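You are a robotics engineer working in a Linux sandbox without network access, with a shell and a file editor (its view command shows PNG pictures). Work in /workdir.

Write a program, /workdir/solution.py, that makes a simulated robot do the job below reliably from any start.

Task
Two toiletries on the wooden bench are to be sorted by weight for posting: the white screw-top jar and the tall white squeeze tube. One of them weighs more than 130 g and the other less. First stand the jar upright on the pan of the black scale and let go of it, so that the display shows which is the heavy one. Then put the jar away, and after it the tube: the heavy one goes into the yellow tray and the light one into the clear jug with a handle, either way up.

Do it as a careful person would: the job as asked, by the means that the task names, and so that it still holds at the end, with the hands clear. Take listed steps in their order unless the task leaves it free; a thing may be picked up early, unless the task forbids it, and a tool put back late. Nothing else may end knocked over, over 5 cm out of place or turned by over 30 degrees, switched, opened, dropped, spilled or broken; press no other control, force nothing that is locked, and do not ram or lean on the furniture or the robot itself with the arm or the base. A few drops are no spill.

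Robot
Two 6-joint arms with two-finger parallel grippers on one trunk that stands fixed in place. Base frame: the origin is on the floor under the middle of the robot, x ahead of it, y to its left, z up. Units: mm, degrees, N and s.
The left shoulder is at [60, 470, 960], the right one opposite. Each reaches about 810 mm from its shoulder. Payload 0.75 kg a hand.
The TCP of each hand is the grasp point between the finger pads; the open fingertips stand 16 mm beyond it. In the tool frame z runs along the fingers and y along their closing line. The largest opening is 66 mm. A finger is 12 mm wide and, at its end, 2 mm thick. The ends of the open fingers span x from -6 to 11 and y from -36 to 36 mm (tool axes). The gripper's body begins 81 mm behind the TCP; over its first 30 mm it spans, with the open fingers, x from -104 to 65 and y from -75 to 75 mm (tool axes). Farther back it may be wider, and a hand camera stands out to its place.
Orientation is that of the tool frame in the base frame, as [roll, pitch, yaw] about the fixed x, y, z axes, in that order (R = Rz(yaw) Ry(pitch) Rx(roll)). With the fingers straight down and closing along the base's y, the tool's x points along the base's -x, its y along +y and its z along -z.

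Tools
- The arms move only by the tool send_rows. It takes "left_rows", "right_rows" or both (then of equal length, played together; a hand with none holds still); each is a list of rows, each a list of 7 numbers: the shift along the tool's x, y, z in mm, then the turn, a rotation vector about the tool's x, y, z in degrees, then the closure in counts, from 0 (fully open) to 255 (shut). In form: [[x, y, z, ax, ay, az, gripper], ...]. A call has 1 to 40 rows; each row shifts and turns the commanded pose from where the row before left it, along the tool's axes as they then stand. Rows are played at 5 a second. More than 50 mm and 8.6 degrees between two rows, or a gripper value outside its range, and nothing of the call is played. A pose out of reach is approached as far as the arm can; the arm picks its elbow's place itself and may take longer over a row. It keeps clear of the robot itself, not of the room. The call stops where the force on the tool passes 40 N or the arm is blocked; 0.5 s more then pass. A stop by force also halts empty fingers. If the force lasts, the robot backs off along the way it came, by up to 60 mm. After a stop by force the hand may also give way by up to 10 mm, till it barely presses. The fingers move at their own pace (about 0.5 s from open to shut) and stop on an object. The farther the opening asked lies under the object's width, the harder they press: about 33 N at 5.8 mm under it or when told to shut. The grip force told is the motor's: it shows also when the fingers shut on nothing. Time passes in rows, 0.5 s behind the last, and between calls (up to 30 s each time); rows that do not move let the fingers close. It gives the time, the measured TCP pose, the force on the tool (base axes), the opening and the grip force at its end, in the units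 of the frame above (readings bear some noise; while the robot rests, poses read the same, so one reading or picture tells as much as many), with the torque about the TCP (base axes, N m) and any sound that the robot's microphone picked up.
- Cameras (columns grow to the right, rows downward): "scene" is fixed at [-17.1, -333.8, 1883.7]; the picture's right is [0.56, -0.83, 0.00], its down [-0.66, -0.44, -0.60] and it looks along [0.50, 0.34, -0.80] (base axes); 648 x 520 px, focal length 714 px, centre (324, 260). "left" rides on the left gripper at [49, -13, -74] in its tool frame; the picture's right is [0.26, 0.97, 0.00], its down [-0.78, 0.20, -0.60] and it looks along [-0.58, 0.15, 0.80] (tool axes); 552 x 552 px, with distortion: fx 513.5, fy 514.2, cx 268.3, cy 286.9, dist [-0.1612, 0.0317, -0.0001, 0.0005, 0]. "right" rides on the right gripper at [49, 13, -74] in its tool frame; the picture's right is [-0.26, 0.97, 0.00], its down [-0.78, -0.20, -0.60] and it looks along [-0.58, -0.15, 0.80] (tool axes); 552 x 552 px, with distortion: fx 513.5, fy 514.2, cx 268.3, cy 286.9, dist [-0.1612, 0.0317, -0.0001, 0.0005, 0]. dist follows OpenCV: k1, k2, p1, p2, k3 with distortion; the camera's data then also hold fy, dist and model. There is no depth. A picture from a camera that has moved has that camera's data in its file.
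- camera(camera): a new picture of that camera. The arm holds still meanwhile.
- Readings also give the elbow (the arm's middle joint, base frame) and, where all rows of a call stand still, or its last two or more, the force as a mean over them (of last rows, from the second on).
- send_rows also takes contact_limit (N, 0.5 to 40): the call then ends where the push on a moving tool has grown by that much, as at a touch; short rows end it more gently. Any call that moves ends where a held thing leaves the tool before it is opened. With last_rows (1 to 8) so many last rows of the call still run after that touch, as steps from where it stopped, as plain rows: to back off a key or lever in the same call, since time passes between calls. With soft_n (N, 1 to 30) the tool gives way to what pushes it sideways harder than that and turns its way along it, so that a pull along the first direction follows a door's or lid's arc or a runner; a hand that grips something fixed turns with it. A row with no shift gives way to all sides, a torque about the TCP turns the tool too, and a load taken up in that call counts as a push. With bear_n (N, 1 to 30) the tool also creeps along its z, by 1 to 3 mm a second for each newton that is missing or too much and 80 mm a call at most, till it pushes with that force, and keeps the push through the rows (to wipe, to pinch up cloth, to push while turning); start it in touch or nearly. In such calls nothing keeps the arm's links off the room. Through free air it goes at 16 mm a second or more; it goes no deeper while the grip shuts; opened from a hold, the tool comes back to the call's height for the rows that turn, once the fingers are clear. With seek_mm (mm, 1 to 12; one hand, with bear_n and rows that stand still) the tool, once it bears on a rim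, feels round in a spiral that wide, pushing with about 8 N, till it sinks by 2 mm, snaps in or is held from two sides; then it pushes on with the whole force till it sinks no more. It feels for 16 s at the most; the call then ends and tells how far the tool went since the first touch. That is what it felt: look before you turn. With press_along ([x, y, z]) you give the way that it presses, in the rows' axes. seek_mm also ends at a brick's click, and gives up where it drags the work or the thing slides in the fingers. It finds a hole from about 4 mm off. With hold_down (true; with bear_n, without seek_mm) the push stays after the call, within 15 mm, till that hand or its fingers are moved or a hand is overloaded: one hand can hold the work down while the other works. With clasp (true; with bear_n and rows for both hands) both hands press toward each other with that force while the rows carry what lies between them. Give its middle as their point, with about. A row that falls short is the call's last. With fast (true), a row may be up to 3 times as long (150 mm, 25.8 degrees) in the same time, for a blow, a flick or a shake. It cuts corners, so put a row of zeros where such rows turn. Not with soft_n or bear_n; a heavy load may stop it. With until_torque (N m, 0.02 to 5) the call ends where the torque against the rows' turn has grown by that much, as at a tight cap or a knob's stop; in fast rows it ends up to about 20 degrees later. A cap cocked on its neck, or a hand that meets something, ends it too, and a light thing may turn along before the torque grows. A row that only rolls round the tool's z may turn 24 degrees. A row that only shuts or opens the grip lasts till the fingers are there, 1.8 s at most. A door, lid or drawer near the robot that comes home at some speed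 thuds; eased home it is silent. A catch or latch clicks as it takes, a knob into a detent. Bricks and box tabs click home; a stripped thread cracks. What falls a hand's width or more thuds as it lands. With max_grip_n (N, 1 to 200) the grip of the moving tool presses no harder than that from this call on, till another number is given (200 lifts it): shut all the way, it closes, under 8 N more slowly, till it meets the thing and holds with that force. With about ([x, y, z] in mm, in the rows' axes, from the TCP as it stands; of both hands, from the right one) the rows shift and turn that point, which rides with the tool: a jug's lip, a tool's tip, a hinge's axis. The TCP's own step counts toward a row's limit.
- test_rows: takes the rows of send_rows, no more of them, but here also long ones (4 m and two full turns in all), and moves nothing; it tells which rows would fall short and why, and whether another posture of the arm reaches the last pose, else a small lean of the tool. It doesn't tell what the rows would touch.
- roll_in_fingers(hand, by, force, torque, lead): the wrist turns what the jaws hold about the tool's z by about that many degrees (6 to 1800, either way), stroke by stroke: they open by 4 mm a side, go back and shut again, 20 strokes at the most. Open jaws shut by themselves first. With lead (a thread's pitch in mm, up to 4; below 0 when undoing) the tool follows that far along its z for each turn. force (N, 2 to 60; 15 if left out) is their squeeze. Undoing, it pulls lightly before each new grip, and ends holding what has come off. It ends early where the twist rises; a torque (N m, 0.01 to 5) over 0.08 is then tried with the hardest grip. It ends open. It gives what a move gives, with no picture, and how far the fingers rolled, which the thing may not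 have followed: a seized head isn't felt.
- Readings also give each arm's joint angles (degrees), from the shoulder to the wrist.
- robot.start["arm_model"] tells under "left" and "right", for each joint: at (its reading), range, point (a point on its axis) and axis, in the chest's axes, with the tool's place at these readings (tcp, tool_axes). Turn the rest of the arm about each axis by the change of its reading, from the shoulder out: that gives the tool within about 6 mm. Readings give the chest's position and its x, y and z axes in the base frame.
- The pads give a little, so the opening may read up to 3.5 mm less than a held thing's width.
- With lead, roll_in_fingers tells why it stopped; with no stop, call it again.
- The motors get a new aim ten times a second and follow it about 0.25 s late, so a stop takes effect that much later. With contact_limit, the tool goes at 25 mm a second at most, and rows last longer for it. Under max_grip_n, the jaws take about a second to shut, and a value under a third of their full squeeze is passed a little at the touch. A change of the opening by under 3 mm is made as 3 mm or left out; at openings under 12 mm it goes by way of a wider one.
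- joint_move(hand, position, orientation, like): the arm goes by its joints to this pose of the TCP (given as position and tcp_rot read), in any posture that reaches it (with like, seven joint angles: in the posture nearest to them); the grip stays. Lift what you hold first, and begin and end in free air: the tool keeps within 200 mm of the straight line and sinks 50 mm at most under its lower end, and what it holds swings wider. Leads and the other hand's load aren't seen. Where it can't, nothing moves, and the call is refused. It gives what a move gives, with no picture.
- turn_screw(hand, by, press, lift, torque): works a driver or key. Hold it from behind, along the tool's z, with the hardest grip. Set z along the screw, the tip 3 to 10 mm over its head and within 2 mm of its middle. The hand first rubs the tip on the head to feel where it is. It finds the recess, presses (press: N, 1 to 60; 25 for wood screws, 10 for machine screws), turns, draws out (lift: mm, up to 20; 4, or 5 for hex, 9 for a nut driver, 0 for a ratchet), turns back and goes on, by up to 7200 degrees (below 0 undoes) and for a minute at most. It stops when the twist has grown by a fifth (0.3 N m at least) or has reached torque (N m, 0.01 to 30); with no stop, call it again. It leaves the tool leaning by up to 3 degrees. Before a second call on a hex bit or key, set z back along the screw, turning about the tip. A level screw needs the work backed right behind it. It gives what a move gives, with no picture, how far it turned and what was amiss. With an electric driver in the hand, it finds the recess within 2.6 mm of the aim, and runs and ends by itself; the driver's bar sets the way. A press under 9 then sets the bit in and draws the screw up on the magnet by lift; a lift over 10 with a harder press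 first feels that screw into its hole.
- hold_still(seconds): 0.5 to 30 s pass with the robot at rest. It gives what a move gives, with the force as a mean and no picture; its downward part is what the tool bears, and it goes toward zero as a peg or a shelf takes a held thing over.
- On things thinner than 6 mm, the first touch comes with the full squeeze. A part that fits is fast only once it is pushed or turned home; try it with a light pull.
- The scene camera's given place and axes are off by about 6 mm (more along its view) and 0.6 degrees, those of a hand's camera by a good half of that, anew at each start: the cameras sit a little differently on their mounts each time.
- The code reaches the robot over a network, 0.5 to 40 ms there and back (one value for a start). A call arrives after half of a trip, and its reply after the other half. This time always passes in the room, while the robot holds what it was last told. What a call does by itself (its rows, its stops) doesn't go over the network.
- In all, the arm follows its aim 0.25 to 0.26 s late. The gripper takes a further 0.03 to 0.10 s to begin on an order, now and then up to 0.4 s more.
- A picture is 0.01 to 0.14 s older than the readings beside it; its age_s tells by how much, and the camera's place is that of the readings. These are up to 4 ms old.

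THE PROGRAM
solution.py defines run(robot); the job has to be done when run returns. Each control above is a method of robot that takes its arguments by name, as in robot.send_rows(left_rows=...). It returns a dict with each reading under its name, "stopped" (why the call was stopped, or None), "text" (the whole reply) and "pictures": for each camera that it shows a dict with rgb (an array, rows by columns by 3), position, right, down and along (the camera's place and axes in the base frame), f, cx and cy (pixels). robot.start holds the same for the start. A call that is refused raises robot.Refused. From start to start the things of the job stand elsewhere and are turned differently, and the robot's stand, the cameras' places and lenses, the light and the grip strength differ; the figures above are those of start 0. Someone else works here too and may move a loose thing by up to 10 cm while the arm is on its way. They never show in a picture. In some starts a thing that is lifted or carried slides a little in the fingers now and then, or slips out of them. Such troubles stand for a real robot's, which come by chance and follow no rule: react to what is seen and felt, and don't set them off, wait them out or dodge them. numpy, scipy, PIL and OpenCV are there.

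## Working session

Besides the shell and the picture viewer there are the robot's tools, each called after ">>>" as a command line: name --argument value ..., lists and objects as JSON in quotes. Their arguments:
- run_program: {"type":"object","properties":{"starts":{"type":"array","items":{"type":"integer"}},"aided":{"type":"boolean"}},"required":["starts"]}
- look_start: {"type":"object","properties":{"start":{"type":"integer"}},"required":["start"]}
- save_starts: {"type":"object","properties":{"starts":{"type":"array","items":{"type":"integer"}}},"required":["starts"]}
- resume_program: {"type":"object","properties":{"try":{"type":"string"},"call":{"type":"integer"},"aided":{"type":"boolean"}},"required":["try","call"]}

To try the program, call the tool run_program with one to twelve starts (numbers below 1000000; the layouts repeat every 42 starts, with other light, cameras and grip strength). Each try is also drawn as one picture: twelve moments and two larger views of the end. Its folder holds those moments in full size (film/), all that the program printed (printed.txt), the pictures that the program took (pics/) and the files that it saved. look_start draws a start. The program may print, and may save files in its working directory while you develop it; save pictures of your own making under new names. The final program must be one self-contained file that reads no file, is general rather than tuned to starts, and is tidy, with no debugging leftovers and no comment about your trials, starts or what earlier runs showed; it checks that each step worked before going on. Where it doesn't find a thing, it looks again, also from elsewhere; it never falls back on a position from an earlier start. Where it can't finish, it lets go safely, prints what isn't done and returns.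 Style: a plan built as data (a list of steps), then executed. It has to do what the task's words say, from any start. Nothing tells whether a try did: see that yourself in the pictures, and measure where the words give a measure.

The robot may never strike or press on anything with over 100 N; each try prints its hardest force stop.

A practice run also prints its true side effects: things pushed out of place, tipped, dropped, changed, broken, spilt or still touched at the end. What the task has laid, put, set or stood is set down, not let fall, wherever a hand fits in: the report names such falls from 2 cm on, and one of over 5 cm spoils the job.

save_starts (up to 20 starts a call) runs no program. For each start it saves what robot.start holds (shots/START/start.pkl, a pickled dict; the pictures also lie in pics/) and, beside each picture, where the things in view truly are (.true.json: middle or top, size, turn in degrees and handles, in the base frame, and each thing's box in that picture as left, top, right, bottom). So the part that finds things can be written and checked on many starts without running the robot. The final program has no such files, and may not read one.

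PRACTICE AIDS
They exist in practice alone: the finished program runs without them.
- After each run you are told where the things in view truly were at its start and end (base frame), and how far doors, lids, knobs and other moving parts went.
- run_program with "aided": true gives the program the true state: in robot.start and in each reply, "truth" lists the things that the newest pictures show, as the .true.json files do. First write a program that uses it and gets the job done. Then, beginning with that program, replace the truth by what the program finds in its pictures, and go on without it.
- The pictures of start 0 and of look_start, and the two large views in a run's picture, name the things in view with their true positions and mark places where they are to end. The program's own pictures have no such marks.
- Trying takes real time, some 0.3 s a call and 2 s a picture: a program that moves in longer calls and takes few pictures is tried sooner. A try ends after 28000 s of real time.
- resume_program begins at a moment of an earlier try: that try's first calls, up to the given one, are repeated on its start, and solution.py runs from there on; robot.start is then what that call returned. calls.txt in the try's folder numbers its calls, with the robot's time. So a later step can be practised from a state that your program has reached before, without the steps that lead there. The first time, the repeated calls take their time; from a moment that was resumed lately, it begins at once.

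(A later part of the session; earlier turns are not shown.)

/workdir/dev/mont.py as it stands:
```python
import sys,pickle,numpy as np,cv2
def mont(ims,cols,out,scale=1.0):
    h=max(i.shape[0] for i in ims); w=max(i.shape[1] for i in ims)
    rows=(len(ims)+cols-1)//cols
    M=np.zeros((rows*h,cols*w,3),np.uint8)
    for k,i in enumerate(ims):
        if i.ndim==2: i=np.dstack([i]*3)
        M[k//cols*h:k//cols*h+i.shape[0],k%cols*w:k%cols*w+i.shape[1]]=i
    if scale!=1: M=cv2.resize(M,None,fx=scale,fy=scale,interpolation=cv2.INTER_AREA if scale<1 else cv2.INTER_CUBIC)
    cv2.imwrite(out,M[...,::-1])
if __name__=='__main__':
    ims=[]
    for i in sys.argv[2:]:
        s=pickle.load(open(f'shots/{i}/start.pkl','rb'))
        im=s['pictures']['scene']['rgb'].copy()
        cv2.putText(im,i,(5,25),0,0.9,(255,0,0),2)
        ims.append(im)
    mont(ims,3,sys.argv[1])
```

View /workdir/dev/m1.png

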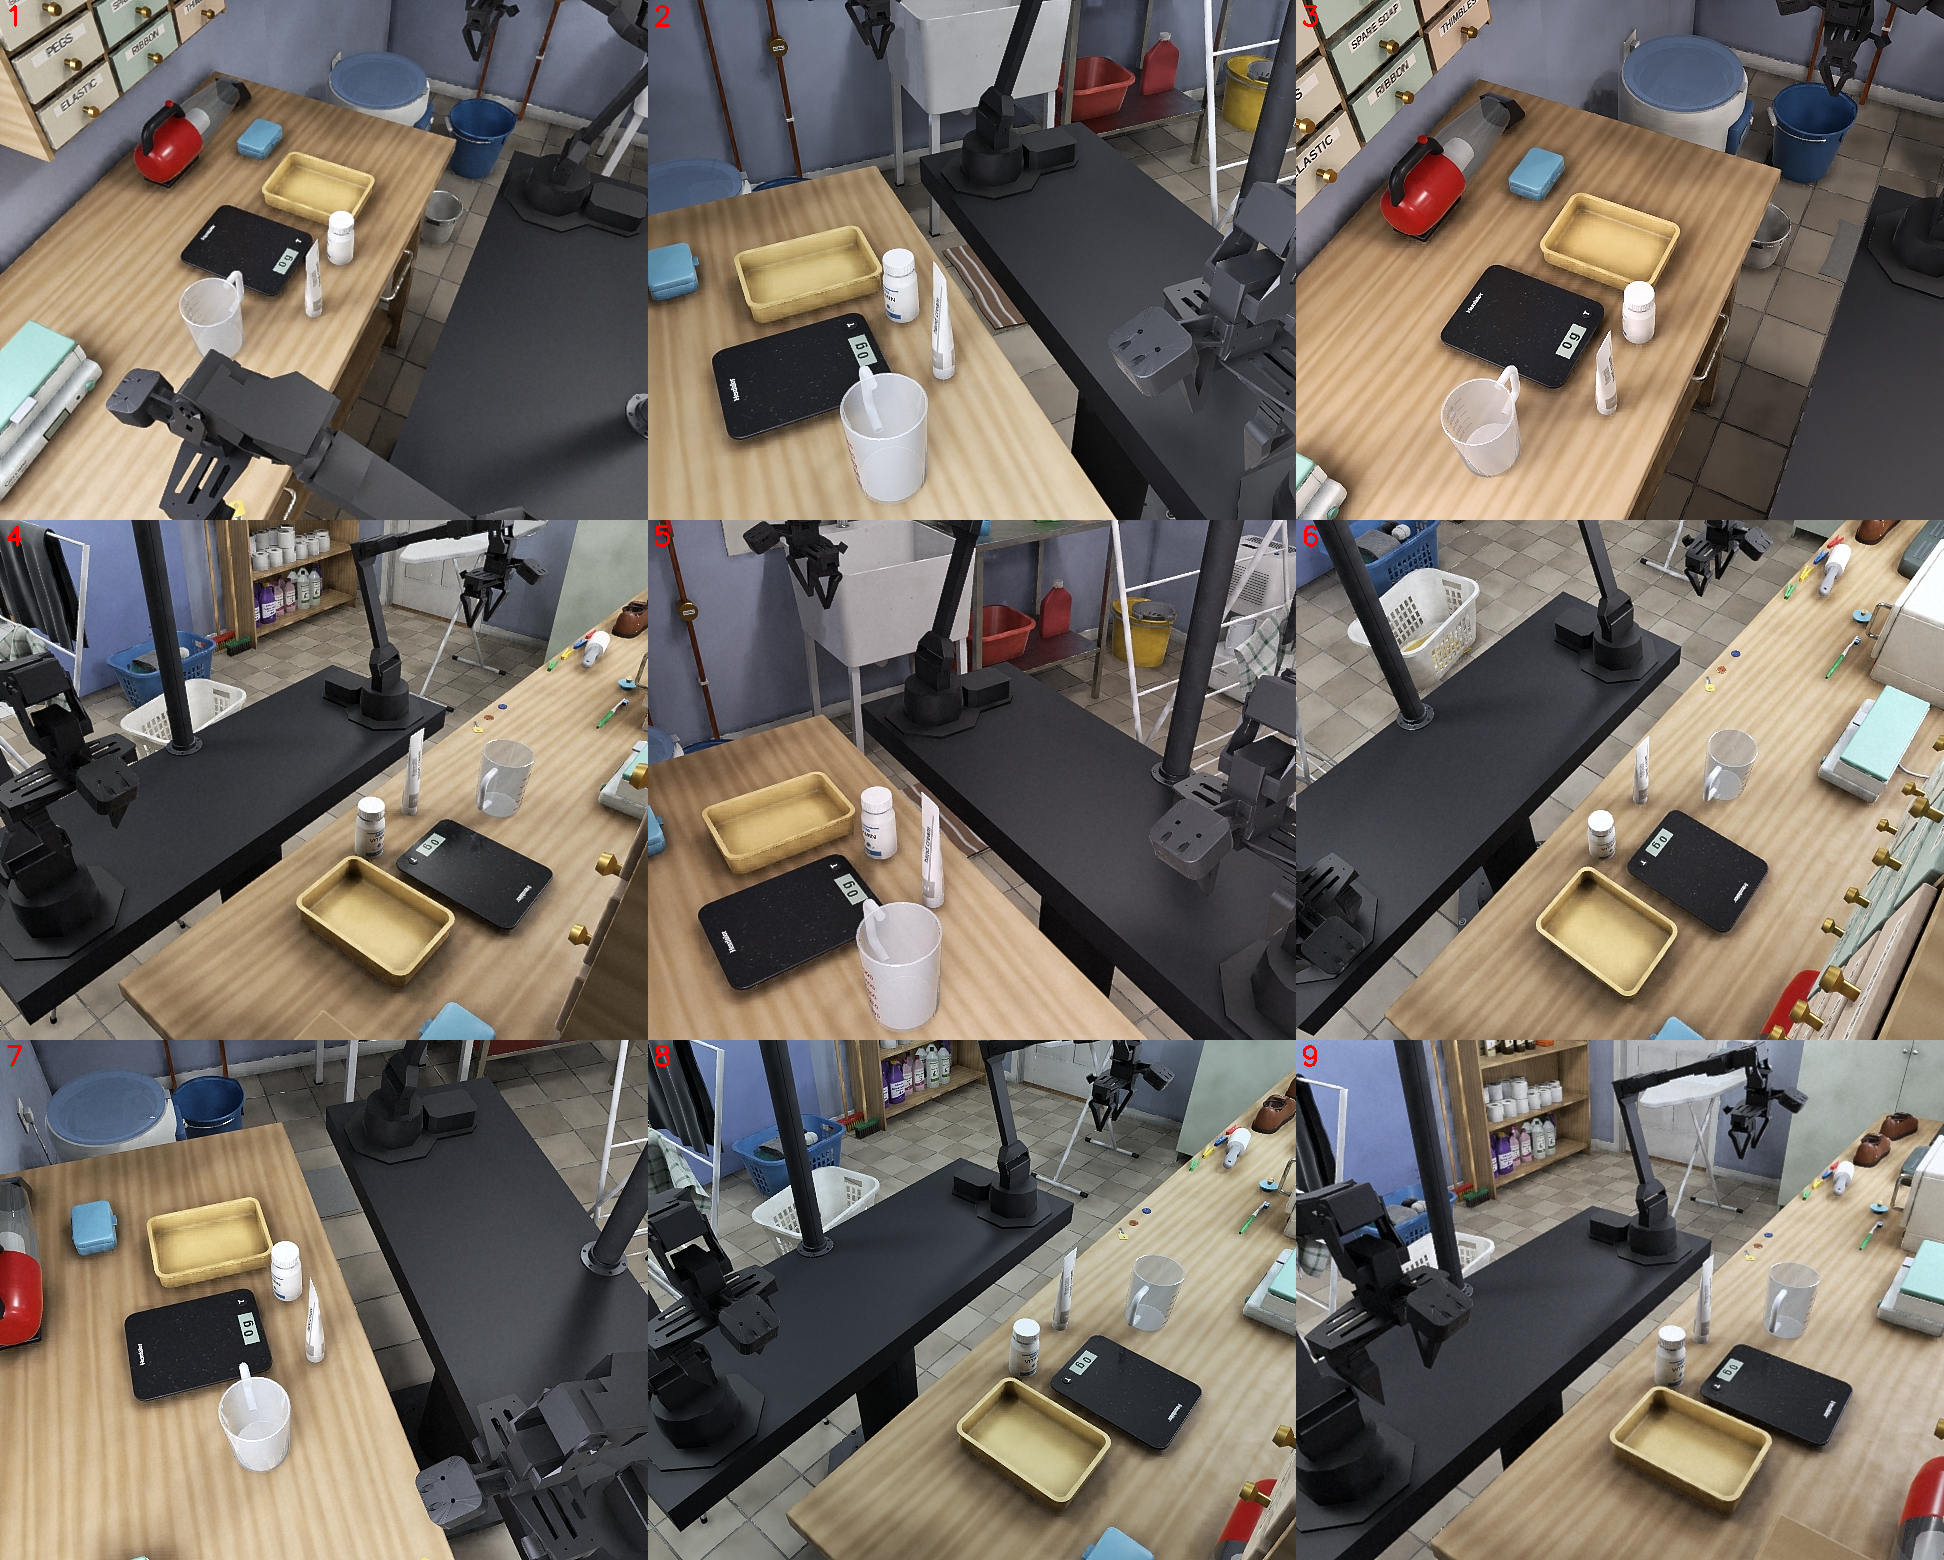

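View /workdir/dev/m2.png

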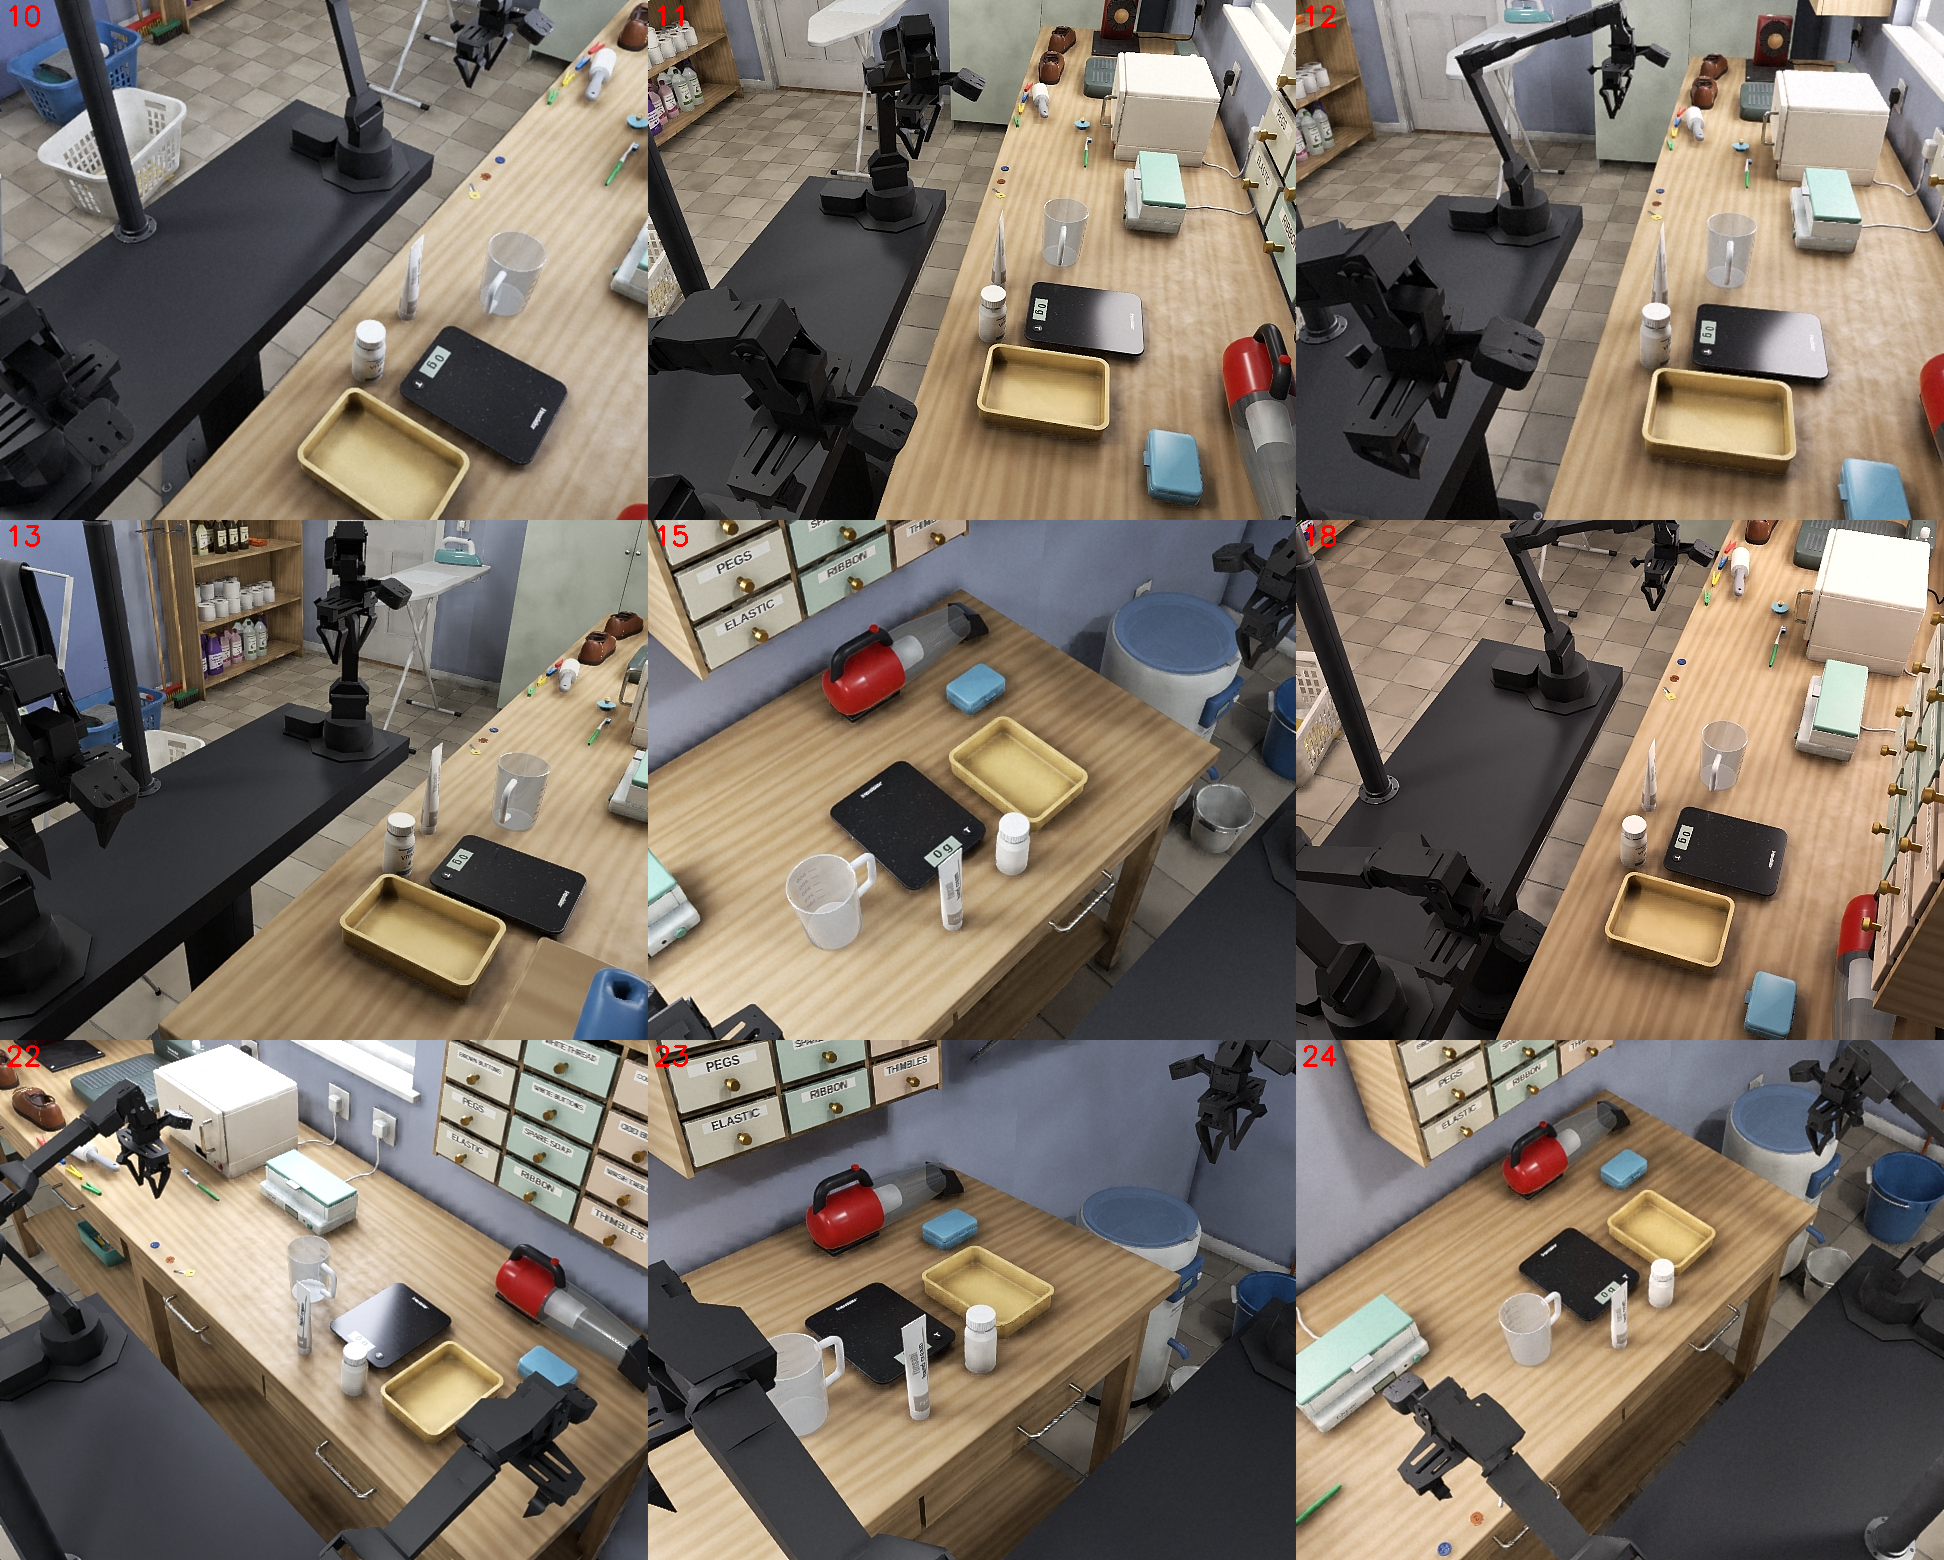

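```bash
cd /workdir; cat > solution.py <<'E'
import numpy as np, pickle
from scipy.spatial.transform import Rotation as Rot
np.set_printoptions(precision=1,suppress=True)
def tool(head,tilt):
    h,t=np.radians([head,tilt])
    z=np.array([np.sin(t)*np.cos(h),np.sin(t)*np.sin(h),-np.cos(t)]); y=np.array([-np.sin(h),np.cos(h),0])
    return np.column_stack([np.cross(y,z),y,z])
class Arm:
    def __init__(s,robot,side):
        s.r=robot; s.side=side; s.read(robot.start); s.cp=s.p.copy(); s.cR=s.R.copy(); s.g=0
    def read(s,o):
        s.o=o; s.p=np.array(o[s.side+'_position']); s.R=Rot.from_euler('xyz',o[s.side+'_tcp_rot'],degrees=True).as_matrix()
    def go(s,p,R,step=30,hold=0,**k):
        p=np.array(p,float); rv=Rot.from_matrix(s.cR.T@R).as_rotvec()
        n=max(1,int(np.ceil(max(np.linalg.norm(p-s.cp)/step,np.degrees(np.linalg.norm(rv))/7))))
        rows=[]; Rc=s.cR
        for i in range(n):
            rows.append([*(Rc.T@(p-s.cp)/n),*np.degrees(rv/n),s.g]); Rc=Rc@Rot.from_rotvec(rv/n).as_matrix()
        rows+=[[0]*6+[s.g]]*hold
        o=s.r.send_rows(**{s.side+'_rows':[[float(v) for v in r] for r in rows]},**k); s.cp,s.cR=p,R; s.read(o)
        print(s.side,'t',o['time_s'],'cmd',p,'err',s.p-p,np.degrees(Rot.from_matrix(s.R@R.T).as_rotvec()),'F',o[s.side+'_force'],'q',o[s.side+'_joint angles'],o['stopped'],list(o['pictures']))
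        return o
def run(robot):
    print([k for k in dir(robot) if not k.startswith('_')])
    R=Arm(robot,'right'); L=Arm(robot,'left')
    log=[]
    def shot(c):
        o=robot.camera(camera=c); log.append((c,o)); return o
    o=R.go([300,-300,1150],tool(40,10)); print(o['text']); print(o.keys())
    o=shot('right'); print(o['text']); print(o.keys())
    R.go(R.cp,R.cR); R.go(R.cp,R.cR,hold=3)
    R.go([330,-170,1080],tool(48,15)); shot('right')
    R.go([350,-130,1050],tool(48,45)); shot('right')
    R.go([370,-100,1035],tool(48,45)); shot('right'); shot('scene')
    R.go([480,-100,1080],tool(42,30)); shot('right')
    R.go([500,-30,1080],tool(42,45)); shot('right')
    R.go([400,-260,1100],tool(30,0)); shot('right')
    R.go([300,-470,1158],tool(0,0))
    L.go([400,300,1150],tool(-30,0)); shot('left')
    L.go([450,240,1100],tool(-30,10)); shot('left')
    L.go([500,210,1100],tool(-30,30)); shot('left')
    L.go([350,250,1100],tool(-55,20)); shot('left')
    L.go([360,170,1080],tool(-50,45)); shot('left'); shot('scene')
    pickle.dump(log,open('log.pkl','wb'))
E
```

```text
(no output)
```

>>> run_program --starts '[2]' --aided true

```text
start 2: the program ran to its end; ended at 22 s after 29 calls; force stops 0; side effects: none; picture: runs/004_start2/film.png
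truly, at the start (base frame, mm): vitamin jar middle [410.0, -50.0, 951.0], turned 90.0 degrees; dosing scale pan top [598.0, 20.0, 918.0], turned -90.0 degrees; pocket finds tray inside top [520.0, -180.0, 904.0], turned -180.0 degrees; hand cream tube middle [400.0, 90.0, 990.0], turned 90.0 degrees; measuring jug middle [520.0, 198.0, 963.0], turned 90.0 degrees; door key middle [340.0, 460.0, 901.0], turned 130.0 degrees; coin middle [340.0, 520.0, 901.0], turned 90.0 degrees; coat button middle [340.0, 590.0, 902.0], turned 90.0 degrees; sorting bench right drawer middle [499.0, 437.0, 781.0], slid to 0.0 (shut 0.0, open 336.0); ultraviolet steriliser start button middle [662.0, 390.0, 918.0], slid to -0.0 (shut 0.0, open 3.0); pocket finds tray middle [520.0, -180.0, 920.0], turned -180.0 degrees; toothbrush middle [564.0, 732.0, 906.0], turned -158.0 degrees
truly, at the end (base frame, mm): vitamin jar middle [410.0, -50.0, 951.0], turned 90.0 degrees; dosing scale pan top [598.0, 20.0, 918.0], turned -90.0 degrees; pocket finds tray inside top [520.0, -180.0, 904.0], turned -180.0 degrees; hand cream tube middle [400.0, 90.0, 990.0], turned 90.0 degrees; measuring jug middle [520.0, 198.0, 963.0], turned 90.0 degrees; vitamin jar lid middle [410.0, -50.0, 998.0], turned 90.0 degrees; dosing scale tare button middle [494.0, -35.0, 919.0], slid to -0.0 (shut 0.0, open 2.0); dosing scale middle [580.0, 20.0, 909.0], turned -90.0 degrees; pocket finds tray middle [520.0, -180.0, 920.0], turned -180.0 degrees
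truly, parts that move: sorting bench right drawer slides from 0 (shut) to 336 (open) mm: 0 at the start, 0 to 0 on the way, 0 at the end; ultraviolet steriliser start button slides from 0 (shut) to 3 (open) mm: -0 at the start, -0 to -0 on the way, -0 at the end; dosing scale tare button slides from 0 (shut) to 2 (open) mm: -0 at the start, -0 to -0 on the way, -0 at the end; sorting bench far right drawer slides from 0 (shut) to 336 (open) mm: 0 at the start, 0 to 0 on the way, 0 at the end; travel soap case lid turns from 0 (shut) to 120 (open) degrees: -0 at the start, -0 to -0 on the way, -0 at the end; mending chest elastic drawer slides from 0 (shut) to 125 (open) mm: 0 at the start, 0 to 0 on the way, 0 at the end; ultraviolet steriliser lid turns from 0 (shut) to 100 (open) degrees: -0 at the start, -0 to -0 on the way, -0 at the end
ft_position', 'left_tcp_rot', 'left_force', 'left_wrist_torque', 'left_opening', 'left_finger_force', 'left_joint angles', 'left_elbow', 'right_position', 'right_tcp_rot', 'right_force', 'right_wrist_torque', 'right_opening', 'right_finger_force', 'right_joint angles', 'right_elbow', "right joints allow a turn about the tool's z of", 'chest position', 'chest axes', 'truth', 'pictures'])
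taken
dict_keys(['stopped', 'text', 'taken', 'truth', 'pictures'])
right t 2.5 cmd [ 300. -300. 1150.] err [-3.4 -1.9 -1.1] [-0.5  0.1 -0.4] F [-6.9, -5.6, -7.7] q [35.1, -17.2, 0.0, 91.4, 0.5, 96.2, -4.5] None []
right t 3.8 cmd [ 300. -300. 1150.] err [-3.3 -1.7 -0.8] [-0.4  0.  -0.4] F [-6.0, -5.7, -5.7] q [35.1, -17.2, 0.0, 91.4, 0.5, 96.2, -4.5] None []
right t 5.5 cmd [ 330. -170. 1080.] err [-1.7 -3.3 -2.9] [-0.8  0.1 -0.2] F [-7.7, -9.4, -4.3] q [48.1, -1.6, 0.0, 89.9, -0.6, 77.5, 0.3] None []
right t 7.0 cmd [ 350. -130. 1050.] err [  2.7   0.  -10.7] [-1.8  0.8 -0.2] F [9.9, 9.6, 2.1] q [50.2, -6.9, 0.0, 112.3, -3.8, 31.6, 4.5] None []
right t 8.0 cmd [ 370. -100. 1035.] err [-0.3 -5.4 -3.7] [-0.9  0.2 -0.2] F [-6.1, -9.9, -2.6] q [50.6, -1.4, 0.0, 108.2, -4.6, 29.1, 5.6] None []
right t 9.3 cmd [ 480. -100. 1080.] err [-1.8 -0.6 -3.3] [-0.6 -0.3  0.1] F [-12.6, -11.3, -7.2] q [41.6, 20.4, 0.0, 63.9, -0.3, 65.9, -0.7] None []
right t 10.4 cmd [ 500.  -30. 1080.] err [ 0.7 -3.5 -6.2] [-1.2  0.6  0.1] F [-12.9, -14.4, -5.8] q [45.6, 25.4, 0.0, 62.2, -3.7, 48.8, 4.6] None []
right t 12.8 cmd [ 400. -260. 1100.] err [ 5.9  3.7 -9.4] [-0.8  0.7  0.1] F [11.8, 7.1, 3.0] q [31.8, 10.6, 0.0, 70.6, -0.3, 99.9, 1.6] None []
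right t 14.9 cmd [ 300. -470. 1158.] err [ 5.6  2.1 -2. ] [-0.1  0.1  0. ] F [10.2, 0.8, 6.5] q [0.6, -18.7, 0.0, 90.7, -0.1, 108.1, 0.5] None []
left t 16.8 cmd [ 400.  300. 1150.] err [-0.6  2.5 -1.6] [0.3 0.2 0.7] F [-13.8, 8.4, -13.6] q [26.4, 7.1, 0.0, 63.8, -0.3, 109.4, -3.0] None []
left t 18.1 cmd [ 450.  240. 1100.] err [1.  1.7 5.4] [ 0.1 -0.2 -0.1] F [2.1, -0.6, 6.6] q [30.4, 12.8, 0.0, 65.2, -0.2, 92.0, 0.2] None []
left t 19.3 cmd [ 500.  210. 1100.] err [  3.9  -1.3 -14.5] [1.6 1.6 0.1] F [18.6, -10.8, 7.5] q [30.8, 12.4, 0.0, 73.5, -1.0, 66.4, 0.9] None []
left t 21.0 cmd [ 350.  250. 1100.] err [ 6.7 -1.7 -5.8] [0.8 0.2 0.4] F [12.6, -7.0, 5.3] q [33.2, -9.6, 0.0, 96.3, 6.8, 75.4, -22.2] None []
left t 22.3 cmd [ 360.  170. 1080.] err [ 2.7 -0.4 -6.5] [1.4 0.9 0. ] F [10.2, -6.3, 4.5] q [42.4, -12.3, 0.0, 111.3, 8.1, 38.3, -12.1] None []
```

```bash
cd /workdir; ls runs/004_start2 runs/004_start2/pics | head -60; head -c 3000 runs/004_start2/printed.txt | cut -c1-600 | head -40; cat runs/004_start2/calls.txt | head -8 | cut -c1-200
cat > dev/mp.py <<'E'
import sys,glob,cv2,os
sys.path.insert(0,'/workdir/dev')
from mont import mont
out,cols,scale=sys.argv[1],int(sys.argv[2]),float(sys.argv[3])
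ims=[]
for f in sys.argv[4:]:
    im=cv2.imread(f)[...,::-1].copy(); cv2.putText(im,os.path.basename(f)[:-4],(5,22),0,0.7,(255,0,0),2); ims.append(im)
mont(ims,cols,out,scale)
E
python3 dev/mp.py dev/m1.png 4 0.85 $(ls runs/004_start2/pics/*right.png runs/004_start2/pics/*left.png | grep -v 000_)
```

```text
runs/004_start2:
calls.txt
film
film.png
log.pkl
pics
printed.txt
solution.py

runs/004_start2/pics:
000_left.json
000_left.png
000_right.json
000_right.png
000_scene.json
000_scene.png
002_right.json
002_right.png
007_right.json
007_right.png
009_right.json
009_right.png
011_right.json
011_right.png
012_scene.json
012_scene.png
014_right.json
014_right.png
016_right.json
016_right.png
018_right.json
018_right.png
022_left.json
022_left.png
024_left.json
024_left.png
026_left.json
026_left.png
029_left.json
029_left.png
031_left.json
031_left.png
032_scene.json
032_scene.png
['Refused', 'start']
right t 1.8 cmd [ 300. -300. 1150.] err [-3.6 -2.6 -1.2] [-0.4  0.2 -0.6] F [-6.6, -5.3, -7.2] q [34.9, -17.3, 0.0, 91.5, 0.5, 96.3, -4.3] None []
time_s: 1.8
left_position: [300.3, 470.2, 1157.6]
left_tcp_rot: [179.8, -0.4, -179.9]
left_force: [0.9, 1.0, 0.8]
left_wrist_torque: [-0.12, 0.0, -0.06]
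left_opening: 65.9
left_finger_force: 0.1
left_joint angles: [0.1, -19.3, 0.0, 90.9, -0.2, 108.8, 0.1]
left_elbow: [16.9, 470.1, 1263.1]
right_position: [296.4, -302.6, 1148.8]
right_tcp_rot: [-179.8, 9.6, -140.6]
right_force: [-6.6, -5.3, -7.2]
right_wrist_torque: [-0.14, 0.37, 0.02]
right_opening: 65.9
right_finger_force: 0.0
right_joint angles: [34.9, -17.3, 0.0, 91.5, 0.5, 96.3, -4.3]
right_elbow: [33.9, -488.1, 1263.9]
right joints allow a turn about the tool's z of: [180.0, -170.0]
chest position: [0.0, 0.1, 960.0]
chest axes: [[1.0, 0.0, 0.0], [0.0, 1.0, 0.0], [0.0, 0.0, 1.0]]
dict_keys(['stopped', 'text', 'time_s', 'left_position', 'left_tcp_rot', 'left_force', 'left_wrist_torque', 'left_opening', 'left_finger_force', 'left_joint angles', 'left_elbow', 'right_position', 'right_tcp_rot', 'right_force', 'right_wrist_torque', 'right_opening', 'right_finger_force', 'right_joint angles', 'right_elbow', "right joints allow a turn about the tool's z of", 'chest position', 'chest axes', 'truth', 'pictures'])
taken
dict_keys(['stopped', 'text', 'taken', 'truth', 'pictures'])
right t 2.5 cmd [ 300. -300. 1150.] err [-3.4 -1.9 -1.1] [-0.5  0.1 -0.4] F [-6.9, -5.6, -7.7] q [35.1, -17.2, 0.0, 91.4, 0.5, 96.2, -4.5] None []
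right t 3.8 cmd [ 300. -300. 1150.] err [-3.3 -1.7 -0.8] [-0.4  0.  -0.4] F [-6.0, -5.7, -5.7] q [35.1, -17.2, 0.0, 91.4, 0.5, 96.2, -4.5] None []
right t 5.5 cmd [ 330. -170. 1080.] err [-1.7 -3.3 -2.9] [-0.8  0.1 -0.2] F [-7.7, -9.4, -4.3] q [48.1, -1.6, 0.0, 89.9, -0.6, 77.5, 0.3] None []
right t 7.0 cmd [ 350. -130. 1050.] err [  2.7   0.  -10.7] [-1.8  0.8 -0.2] F [9.9, 9.6, 2.1] q [50.2, -6.9, 0.0, 112.3, -3.8, 31.6, 4.5] None []
right t 8.0 cmd [ 370. -100. 1035.] err [-0.3 -5.4 -3.7] [-0.9  0.2 -0.2] F [-6.1, -9.9, -2.6] q [50.6, -1.4, 0.0, 108.2, -4.6, 29.1, 5.6] None []
right t 9.3 cmd [ 480. -100. 1080.] err [-1.8 -0.6 -3.3] [-0.6 -0.3  0.1] F [-12.6, -11.3, -7.2] q [41.6, 20.4, 0.0, 63.9, -0.3, 65.9, -0.7] None []
right t 10.4 cmd [ 500.  -30. 1080.] err [ 0.7 -3.5 -6.2] [-1.2  0.6  0.1] F [-12.9, -14.4, -5.8] q [45.6, 25.4, 0.0, 62.2, -3.7, 48.8, 4.6] None []
right t 12.8 cmd [ 400. -260. 1100.] err [ 5.9  3.7 -9.4] [-0.8  0.7  0.1] F [11.8, 7.1, 3.0] q [31.8, 10.6, 0.0, 70.6, -0.3, 99.9, 1.6] None []
right t 14.9 cmd [ 300. -470. 1158.] err [ 5.6  2.1 -2. ] [-0.1  0.1  0. ] F [10.2, 0.8, 6.5] q [0.6, -18.7, 0.0, 90.7, -0.1, 108.1, 0.5] None []
left t 16.8 cmd [ 400.  300. 1150.] err [-0.6  2.5 -1.6] [0.3 0.2 0.7] F [-13.8, 8.4, -13.6] q [26.4, 7.1, 0.0, 63.8, -0.3, 109.4, -3.0] None []
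left t 18.1 cmd [ 450.  240. 1100.] err [1.  1.7 5.4] [ 0.1 -0.2 -0.1] F [2.1, -0.6, 6.6] q [30.4, 12.8, 0.0, 65.2, -0.2
1 1.8 s send_rows
2 1.8 s camera
3 2.5 s send_rows
4 3.8 s send_rows
5 5.5 s send_rows
6 5.5 s camera
7 7.0 s send_rows
8 7.0 s camera
```

View /workdir/dev/m1.png

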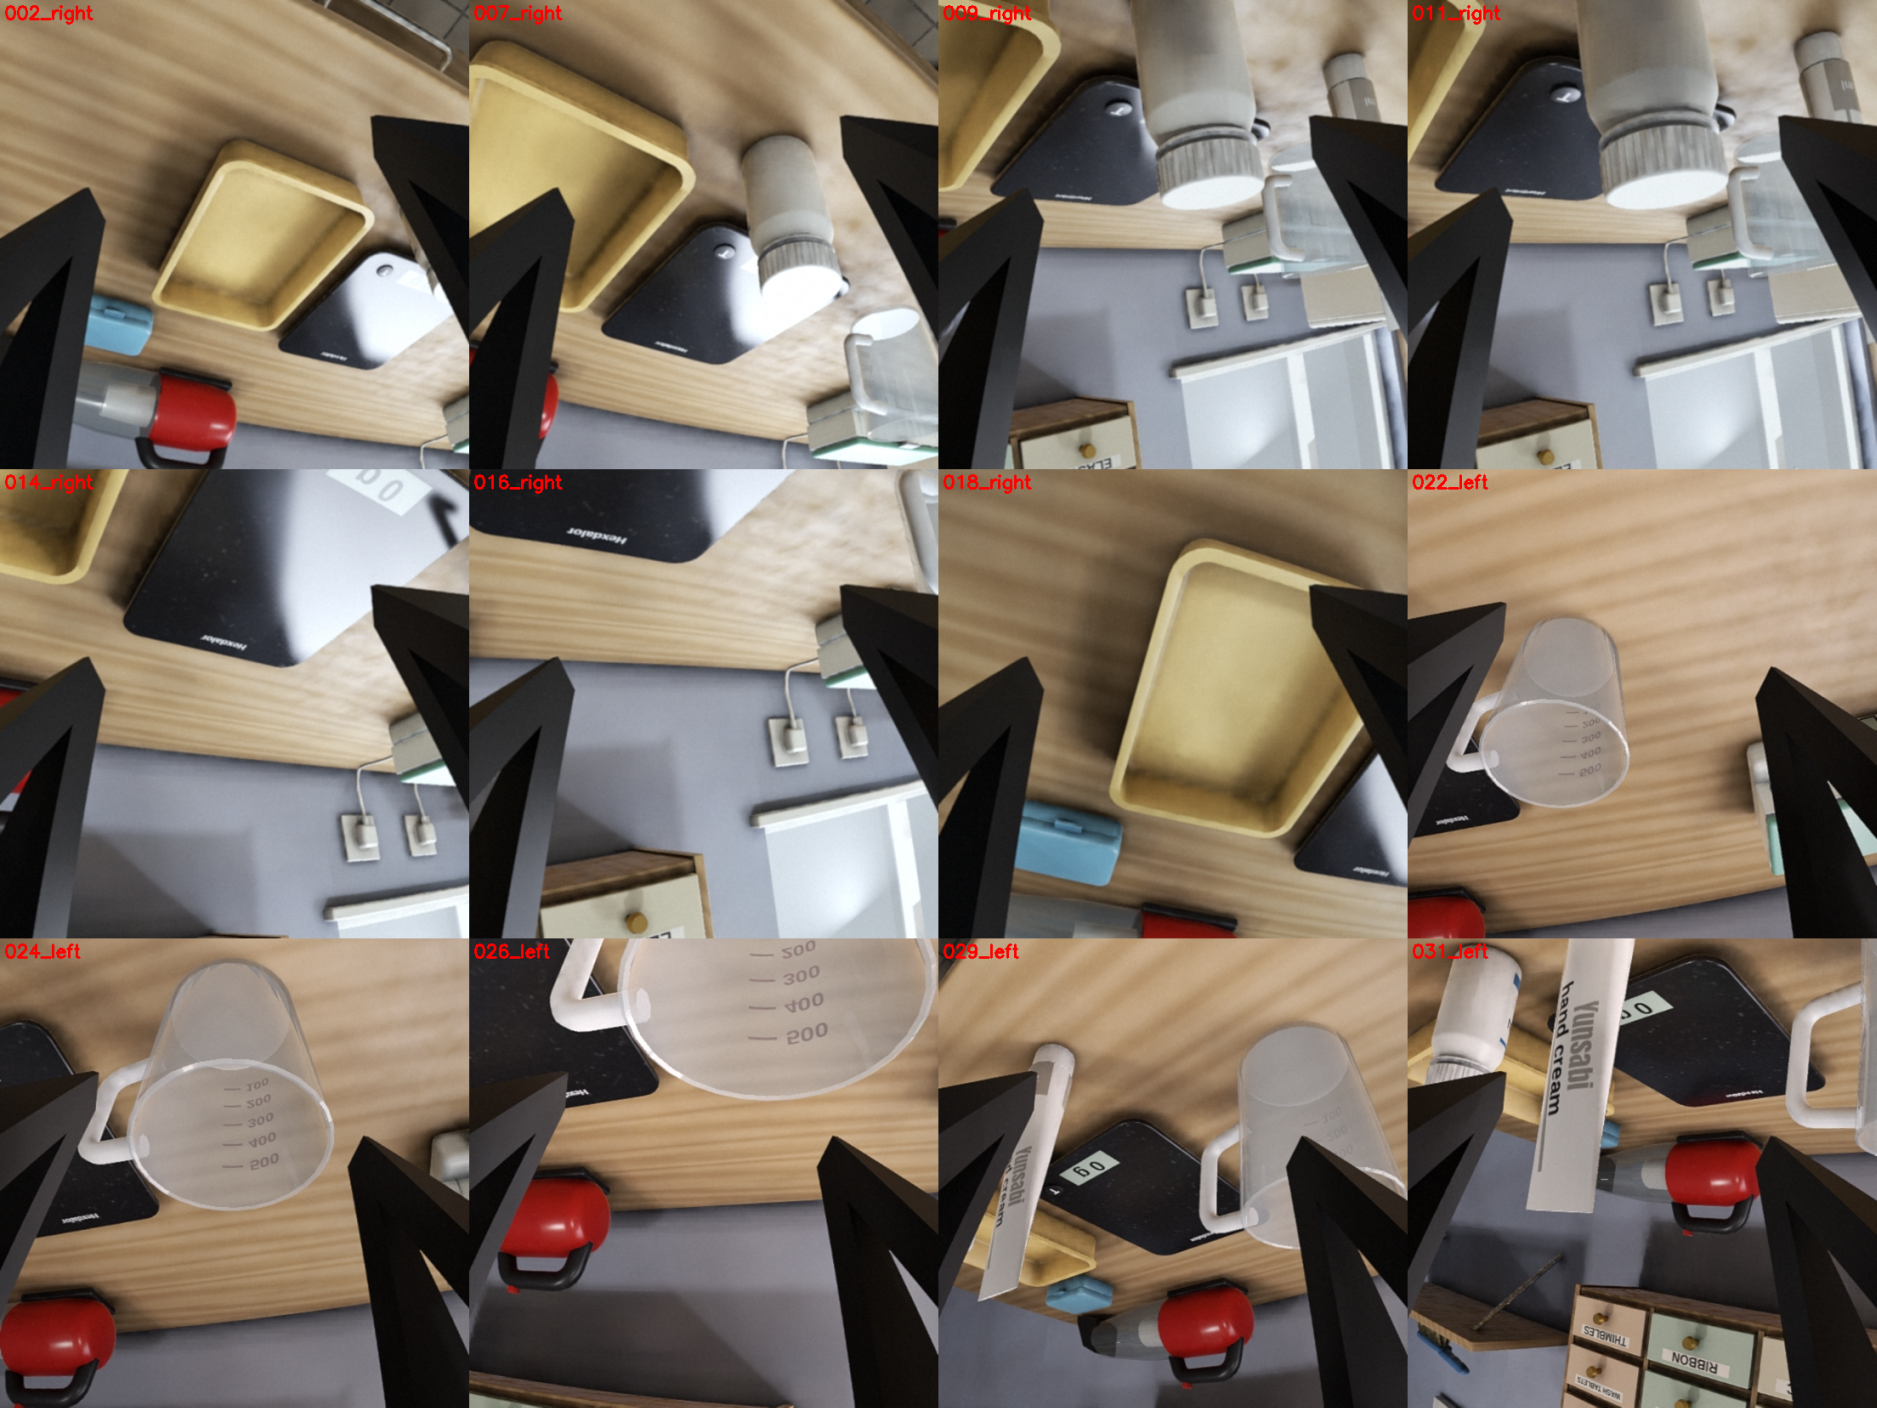

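```bash
cd /workdir; python3 - <<'E'
import pickle,json,glob
log=pickle.load(open('runs/004_start2/log.pkl','rb'))
seen={}
for c,o in log:
    t=o['truth']
    ts=t['things'] if isinstance(t,dict) else t
    for x in ts: seen.setdefault(x['name'],x)
print(type(t))
for f in glob.glob('shots/*/pics/*.true.json'):
    for x in json.load(open(f))['things']: seen.setdefault(x['name'],x)
for k,v in seen.items(): print({a:b for a,b in v.items() if a in('name','centre','top','size','yaw','foot_top_z')})
print([x['name'] for x in json.load(open('shots/3/pics/000_scene.true.json'))['things']])
import cv2,numpy as np
a=cv2.imread('runs/004_start2/pics/012_scene.png'); b=cv2.imread('runs/004_start2/pics/032_scene.png')
cv2.imwrite('dev/m1.png',np.hstack([cv2.resize(a[60:400,120:460],None,fx=2.5,fy=2.5,interpolation=cv2.INTER_CUBIC),cv2.resize(b[180:520,160:500],None,fx=2.5,fy=2.5,interpolation=cv2.INTER_CUBIC)]))
E
```

```text
<class 'list'>
{'name': 'vitamin jar', 'centre': [410.0, -50.0, 951.0], 'size': [50.0, 50.0, 103.0], 'yaw': 90.0, 'foot_top_z': [900.0, 1003.0]}
{'name': 'dosing scale pan', 'top': [598.0, 20.0, 918.0], 'size': [146.0, 140.0], 'yaw': -90.0}
{'name': 'pocket finds tray inside', 'top': [520.0, -180.0, 904.0], 'size': [176.0, 116.0], 'yaw': -180.0}
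{'name': 'hand cream tube', 'centre': [400.0, 90.0, 990.0], 'size': [43.0, 31.0, 180.0], 'yaw': 90.0, 'foot_top_z': [900.0, 1080.0]}
{'name': 'measuring jug', 'centre': [520.0, 198.0, 963.0], 'size': [139.0, 96.0, 125.0], 'yaw': 90.0, 'foot_top_z': [900.0, 1025.0]}
{'name': 'door key', 'centre': [340.0, 460.0, 901.0], 'size': [50.0, 23.0, 2.0], 'yaw': 130.0, 'foot_top_z': [900.0, 902.0]}
{'name': 'coin', 'centre': [340.0, 520.0, 901.0], 'size': [24.0, 24.0, 2.0], 'yaw': 90.0, 'foot_top_z': [900.0, 902.0]}
{'name': 'coat button', 'centre': [340.0, 590.0, 902.0], 'size': [24.0, 23.0, 4.0], 'yaw': 90.0, 'foot_top_z': [900.0, 904.0]}
{'name': 'vitamin jar lid', 'centre': [410.0, -50.0, 998.0], 'size': [45.0, 45.0, 16.0], 'yaw': 90.0, 'foot_top_z': [990.0, 1006.0]}
{'name': 'pocket finds tray', 'centre': [520.0, -180.0, 920.0], 'size': [200.0, 140.0, 40.0], 'yaw': -180.0, 'foot_top_z': [900.0, 940.0]}
{'name': 'dosing scale tare button', 'centre': [494.0, -35.0, 919.0]}
{'name': 'sorting bench right drawer', 'centre': [499.0, 437.0, 781.0]}
{'name': 'ultraviolet steriliser start button', 'centre': [662.0, 390.0, 918.0]}
{'name': 'toothbrush', 'centre': [564.0, 732.0, 906.0], 'size': [12.0, 17.0, 184.0], 'yaw': -158.0, 'foot_top_z': [900.0, 912.0]}
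{'name': 'dosing scale', 'centre': [580.0, 20.0, 909.0], 'size': [170.0, 220.0, 18.0], 'yaw': -90.0, 'foot_top_z': [900.0, 918.0]}
{'name': 'travel soap case lid', 'centre': [719.0, -280.0, 932.0]}
{'name': 'travel soap case', 'centre': [720.0, -280.0, 911.0], 'size': [100.0, 70.0, 22.0], 'yaw': -90.0, 'foot_top_z': [900.0, 922.0]}
{'name': 'hand vacuum', 'centre': [860.0, -241.0, 976.0], 'size': [381.0, 104.0, 154.0], 'yaw': 90.0, 'foot_top_z': [896.0, 1056.0]}
{'name': 'mending chest elastic drawer', 'centre': [876.0, 76.0, 1201.0]}
{'name': 'ultraviolet steriliser lid', 'centre': [738.0, 480.0, 982.0]}
{'name': 'ultraviolet steriliser', 'centre': [728.0, 480.0, 937.0], 'size': [250.0, 125.0, 75.0], 'yaw': -90.0, 'foot_top_z': [900.0, 975.0]}
{'name': 'clothes peg', 'centre': [328.0, 799.0, 905.0], 'size': [72.0, 10.0, 11.0], 'yaw': 101.0, 'foot_top_z': [900.0, 911.0]}
{'name': 'clothes peg jaw', 'centre': [338.0, 799.0, 905.0]}
{'name': 'hot towel cabinet power button', 'centre': [636.0, 640.0, 927.0]}
['vitamin jar', 'dosing scale pan', 'pocket finds tray inside', 'hand cream tube', 'measuring jug', 'door key', 'coin', 'coat button']
```

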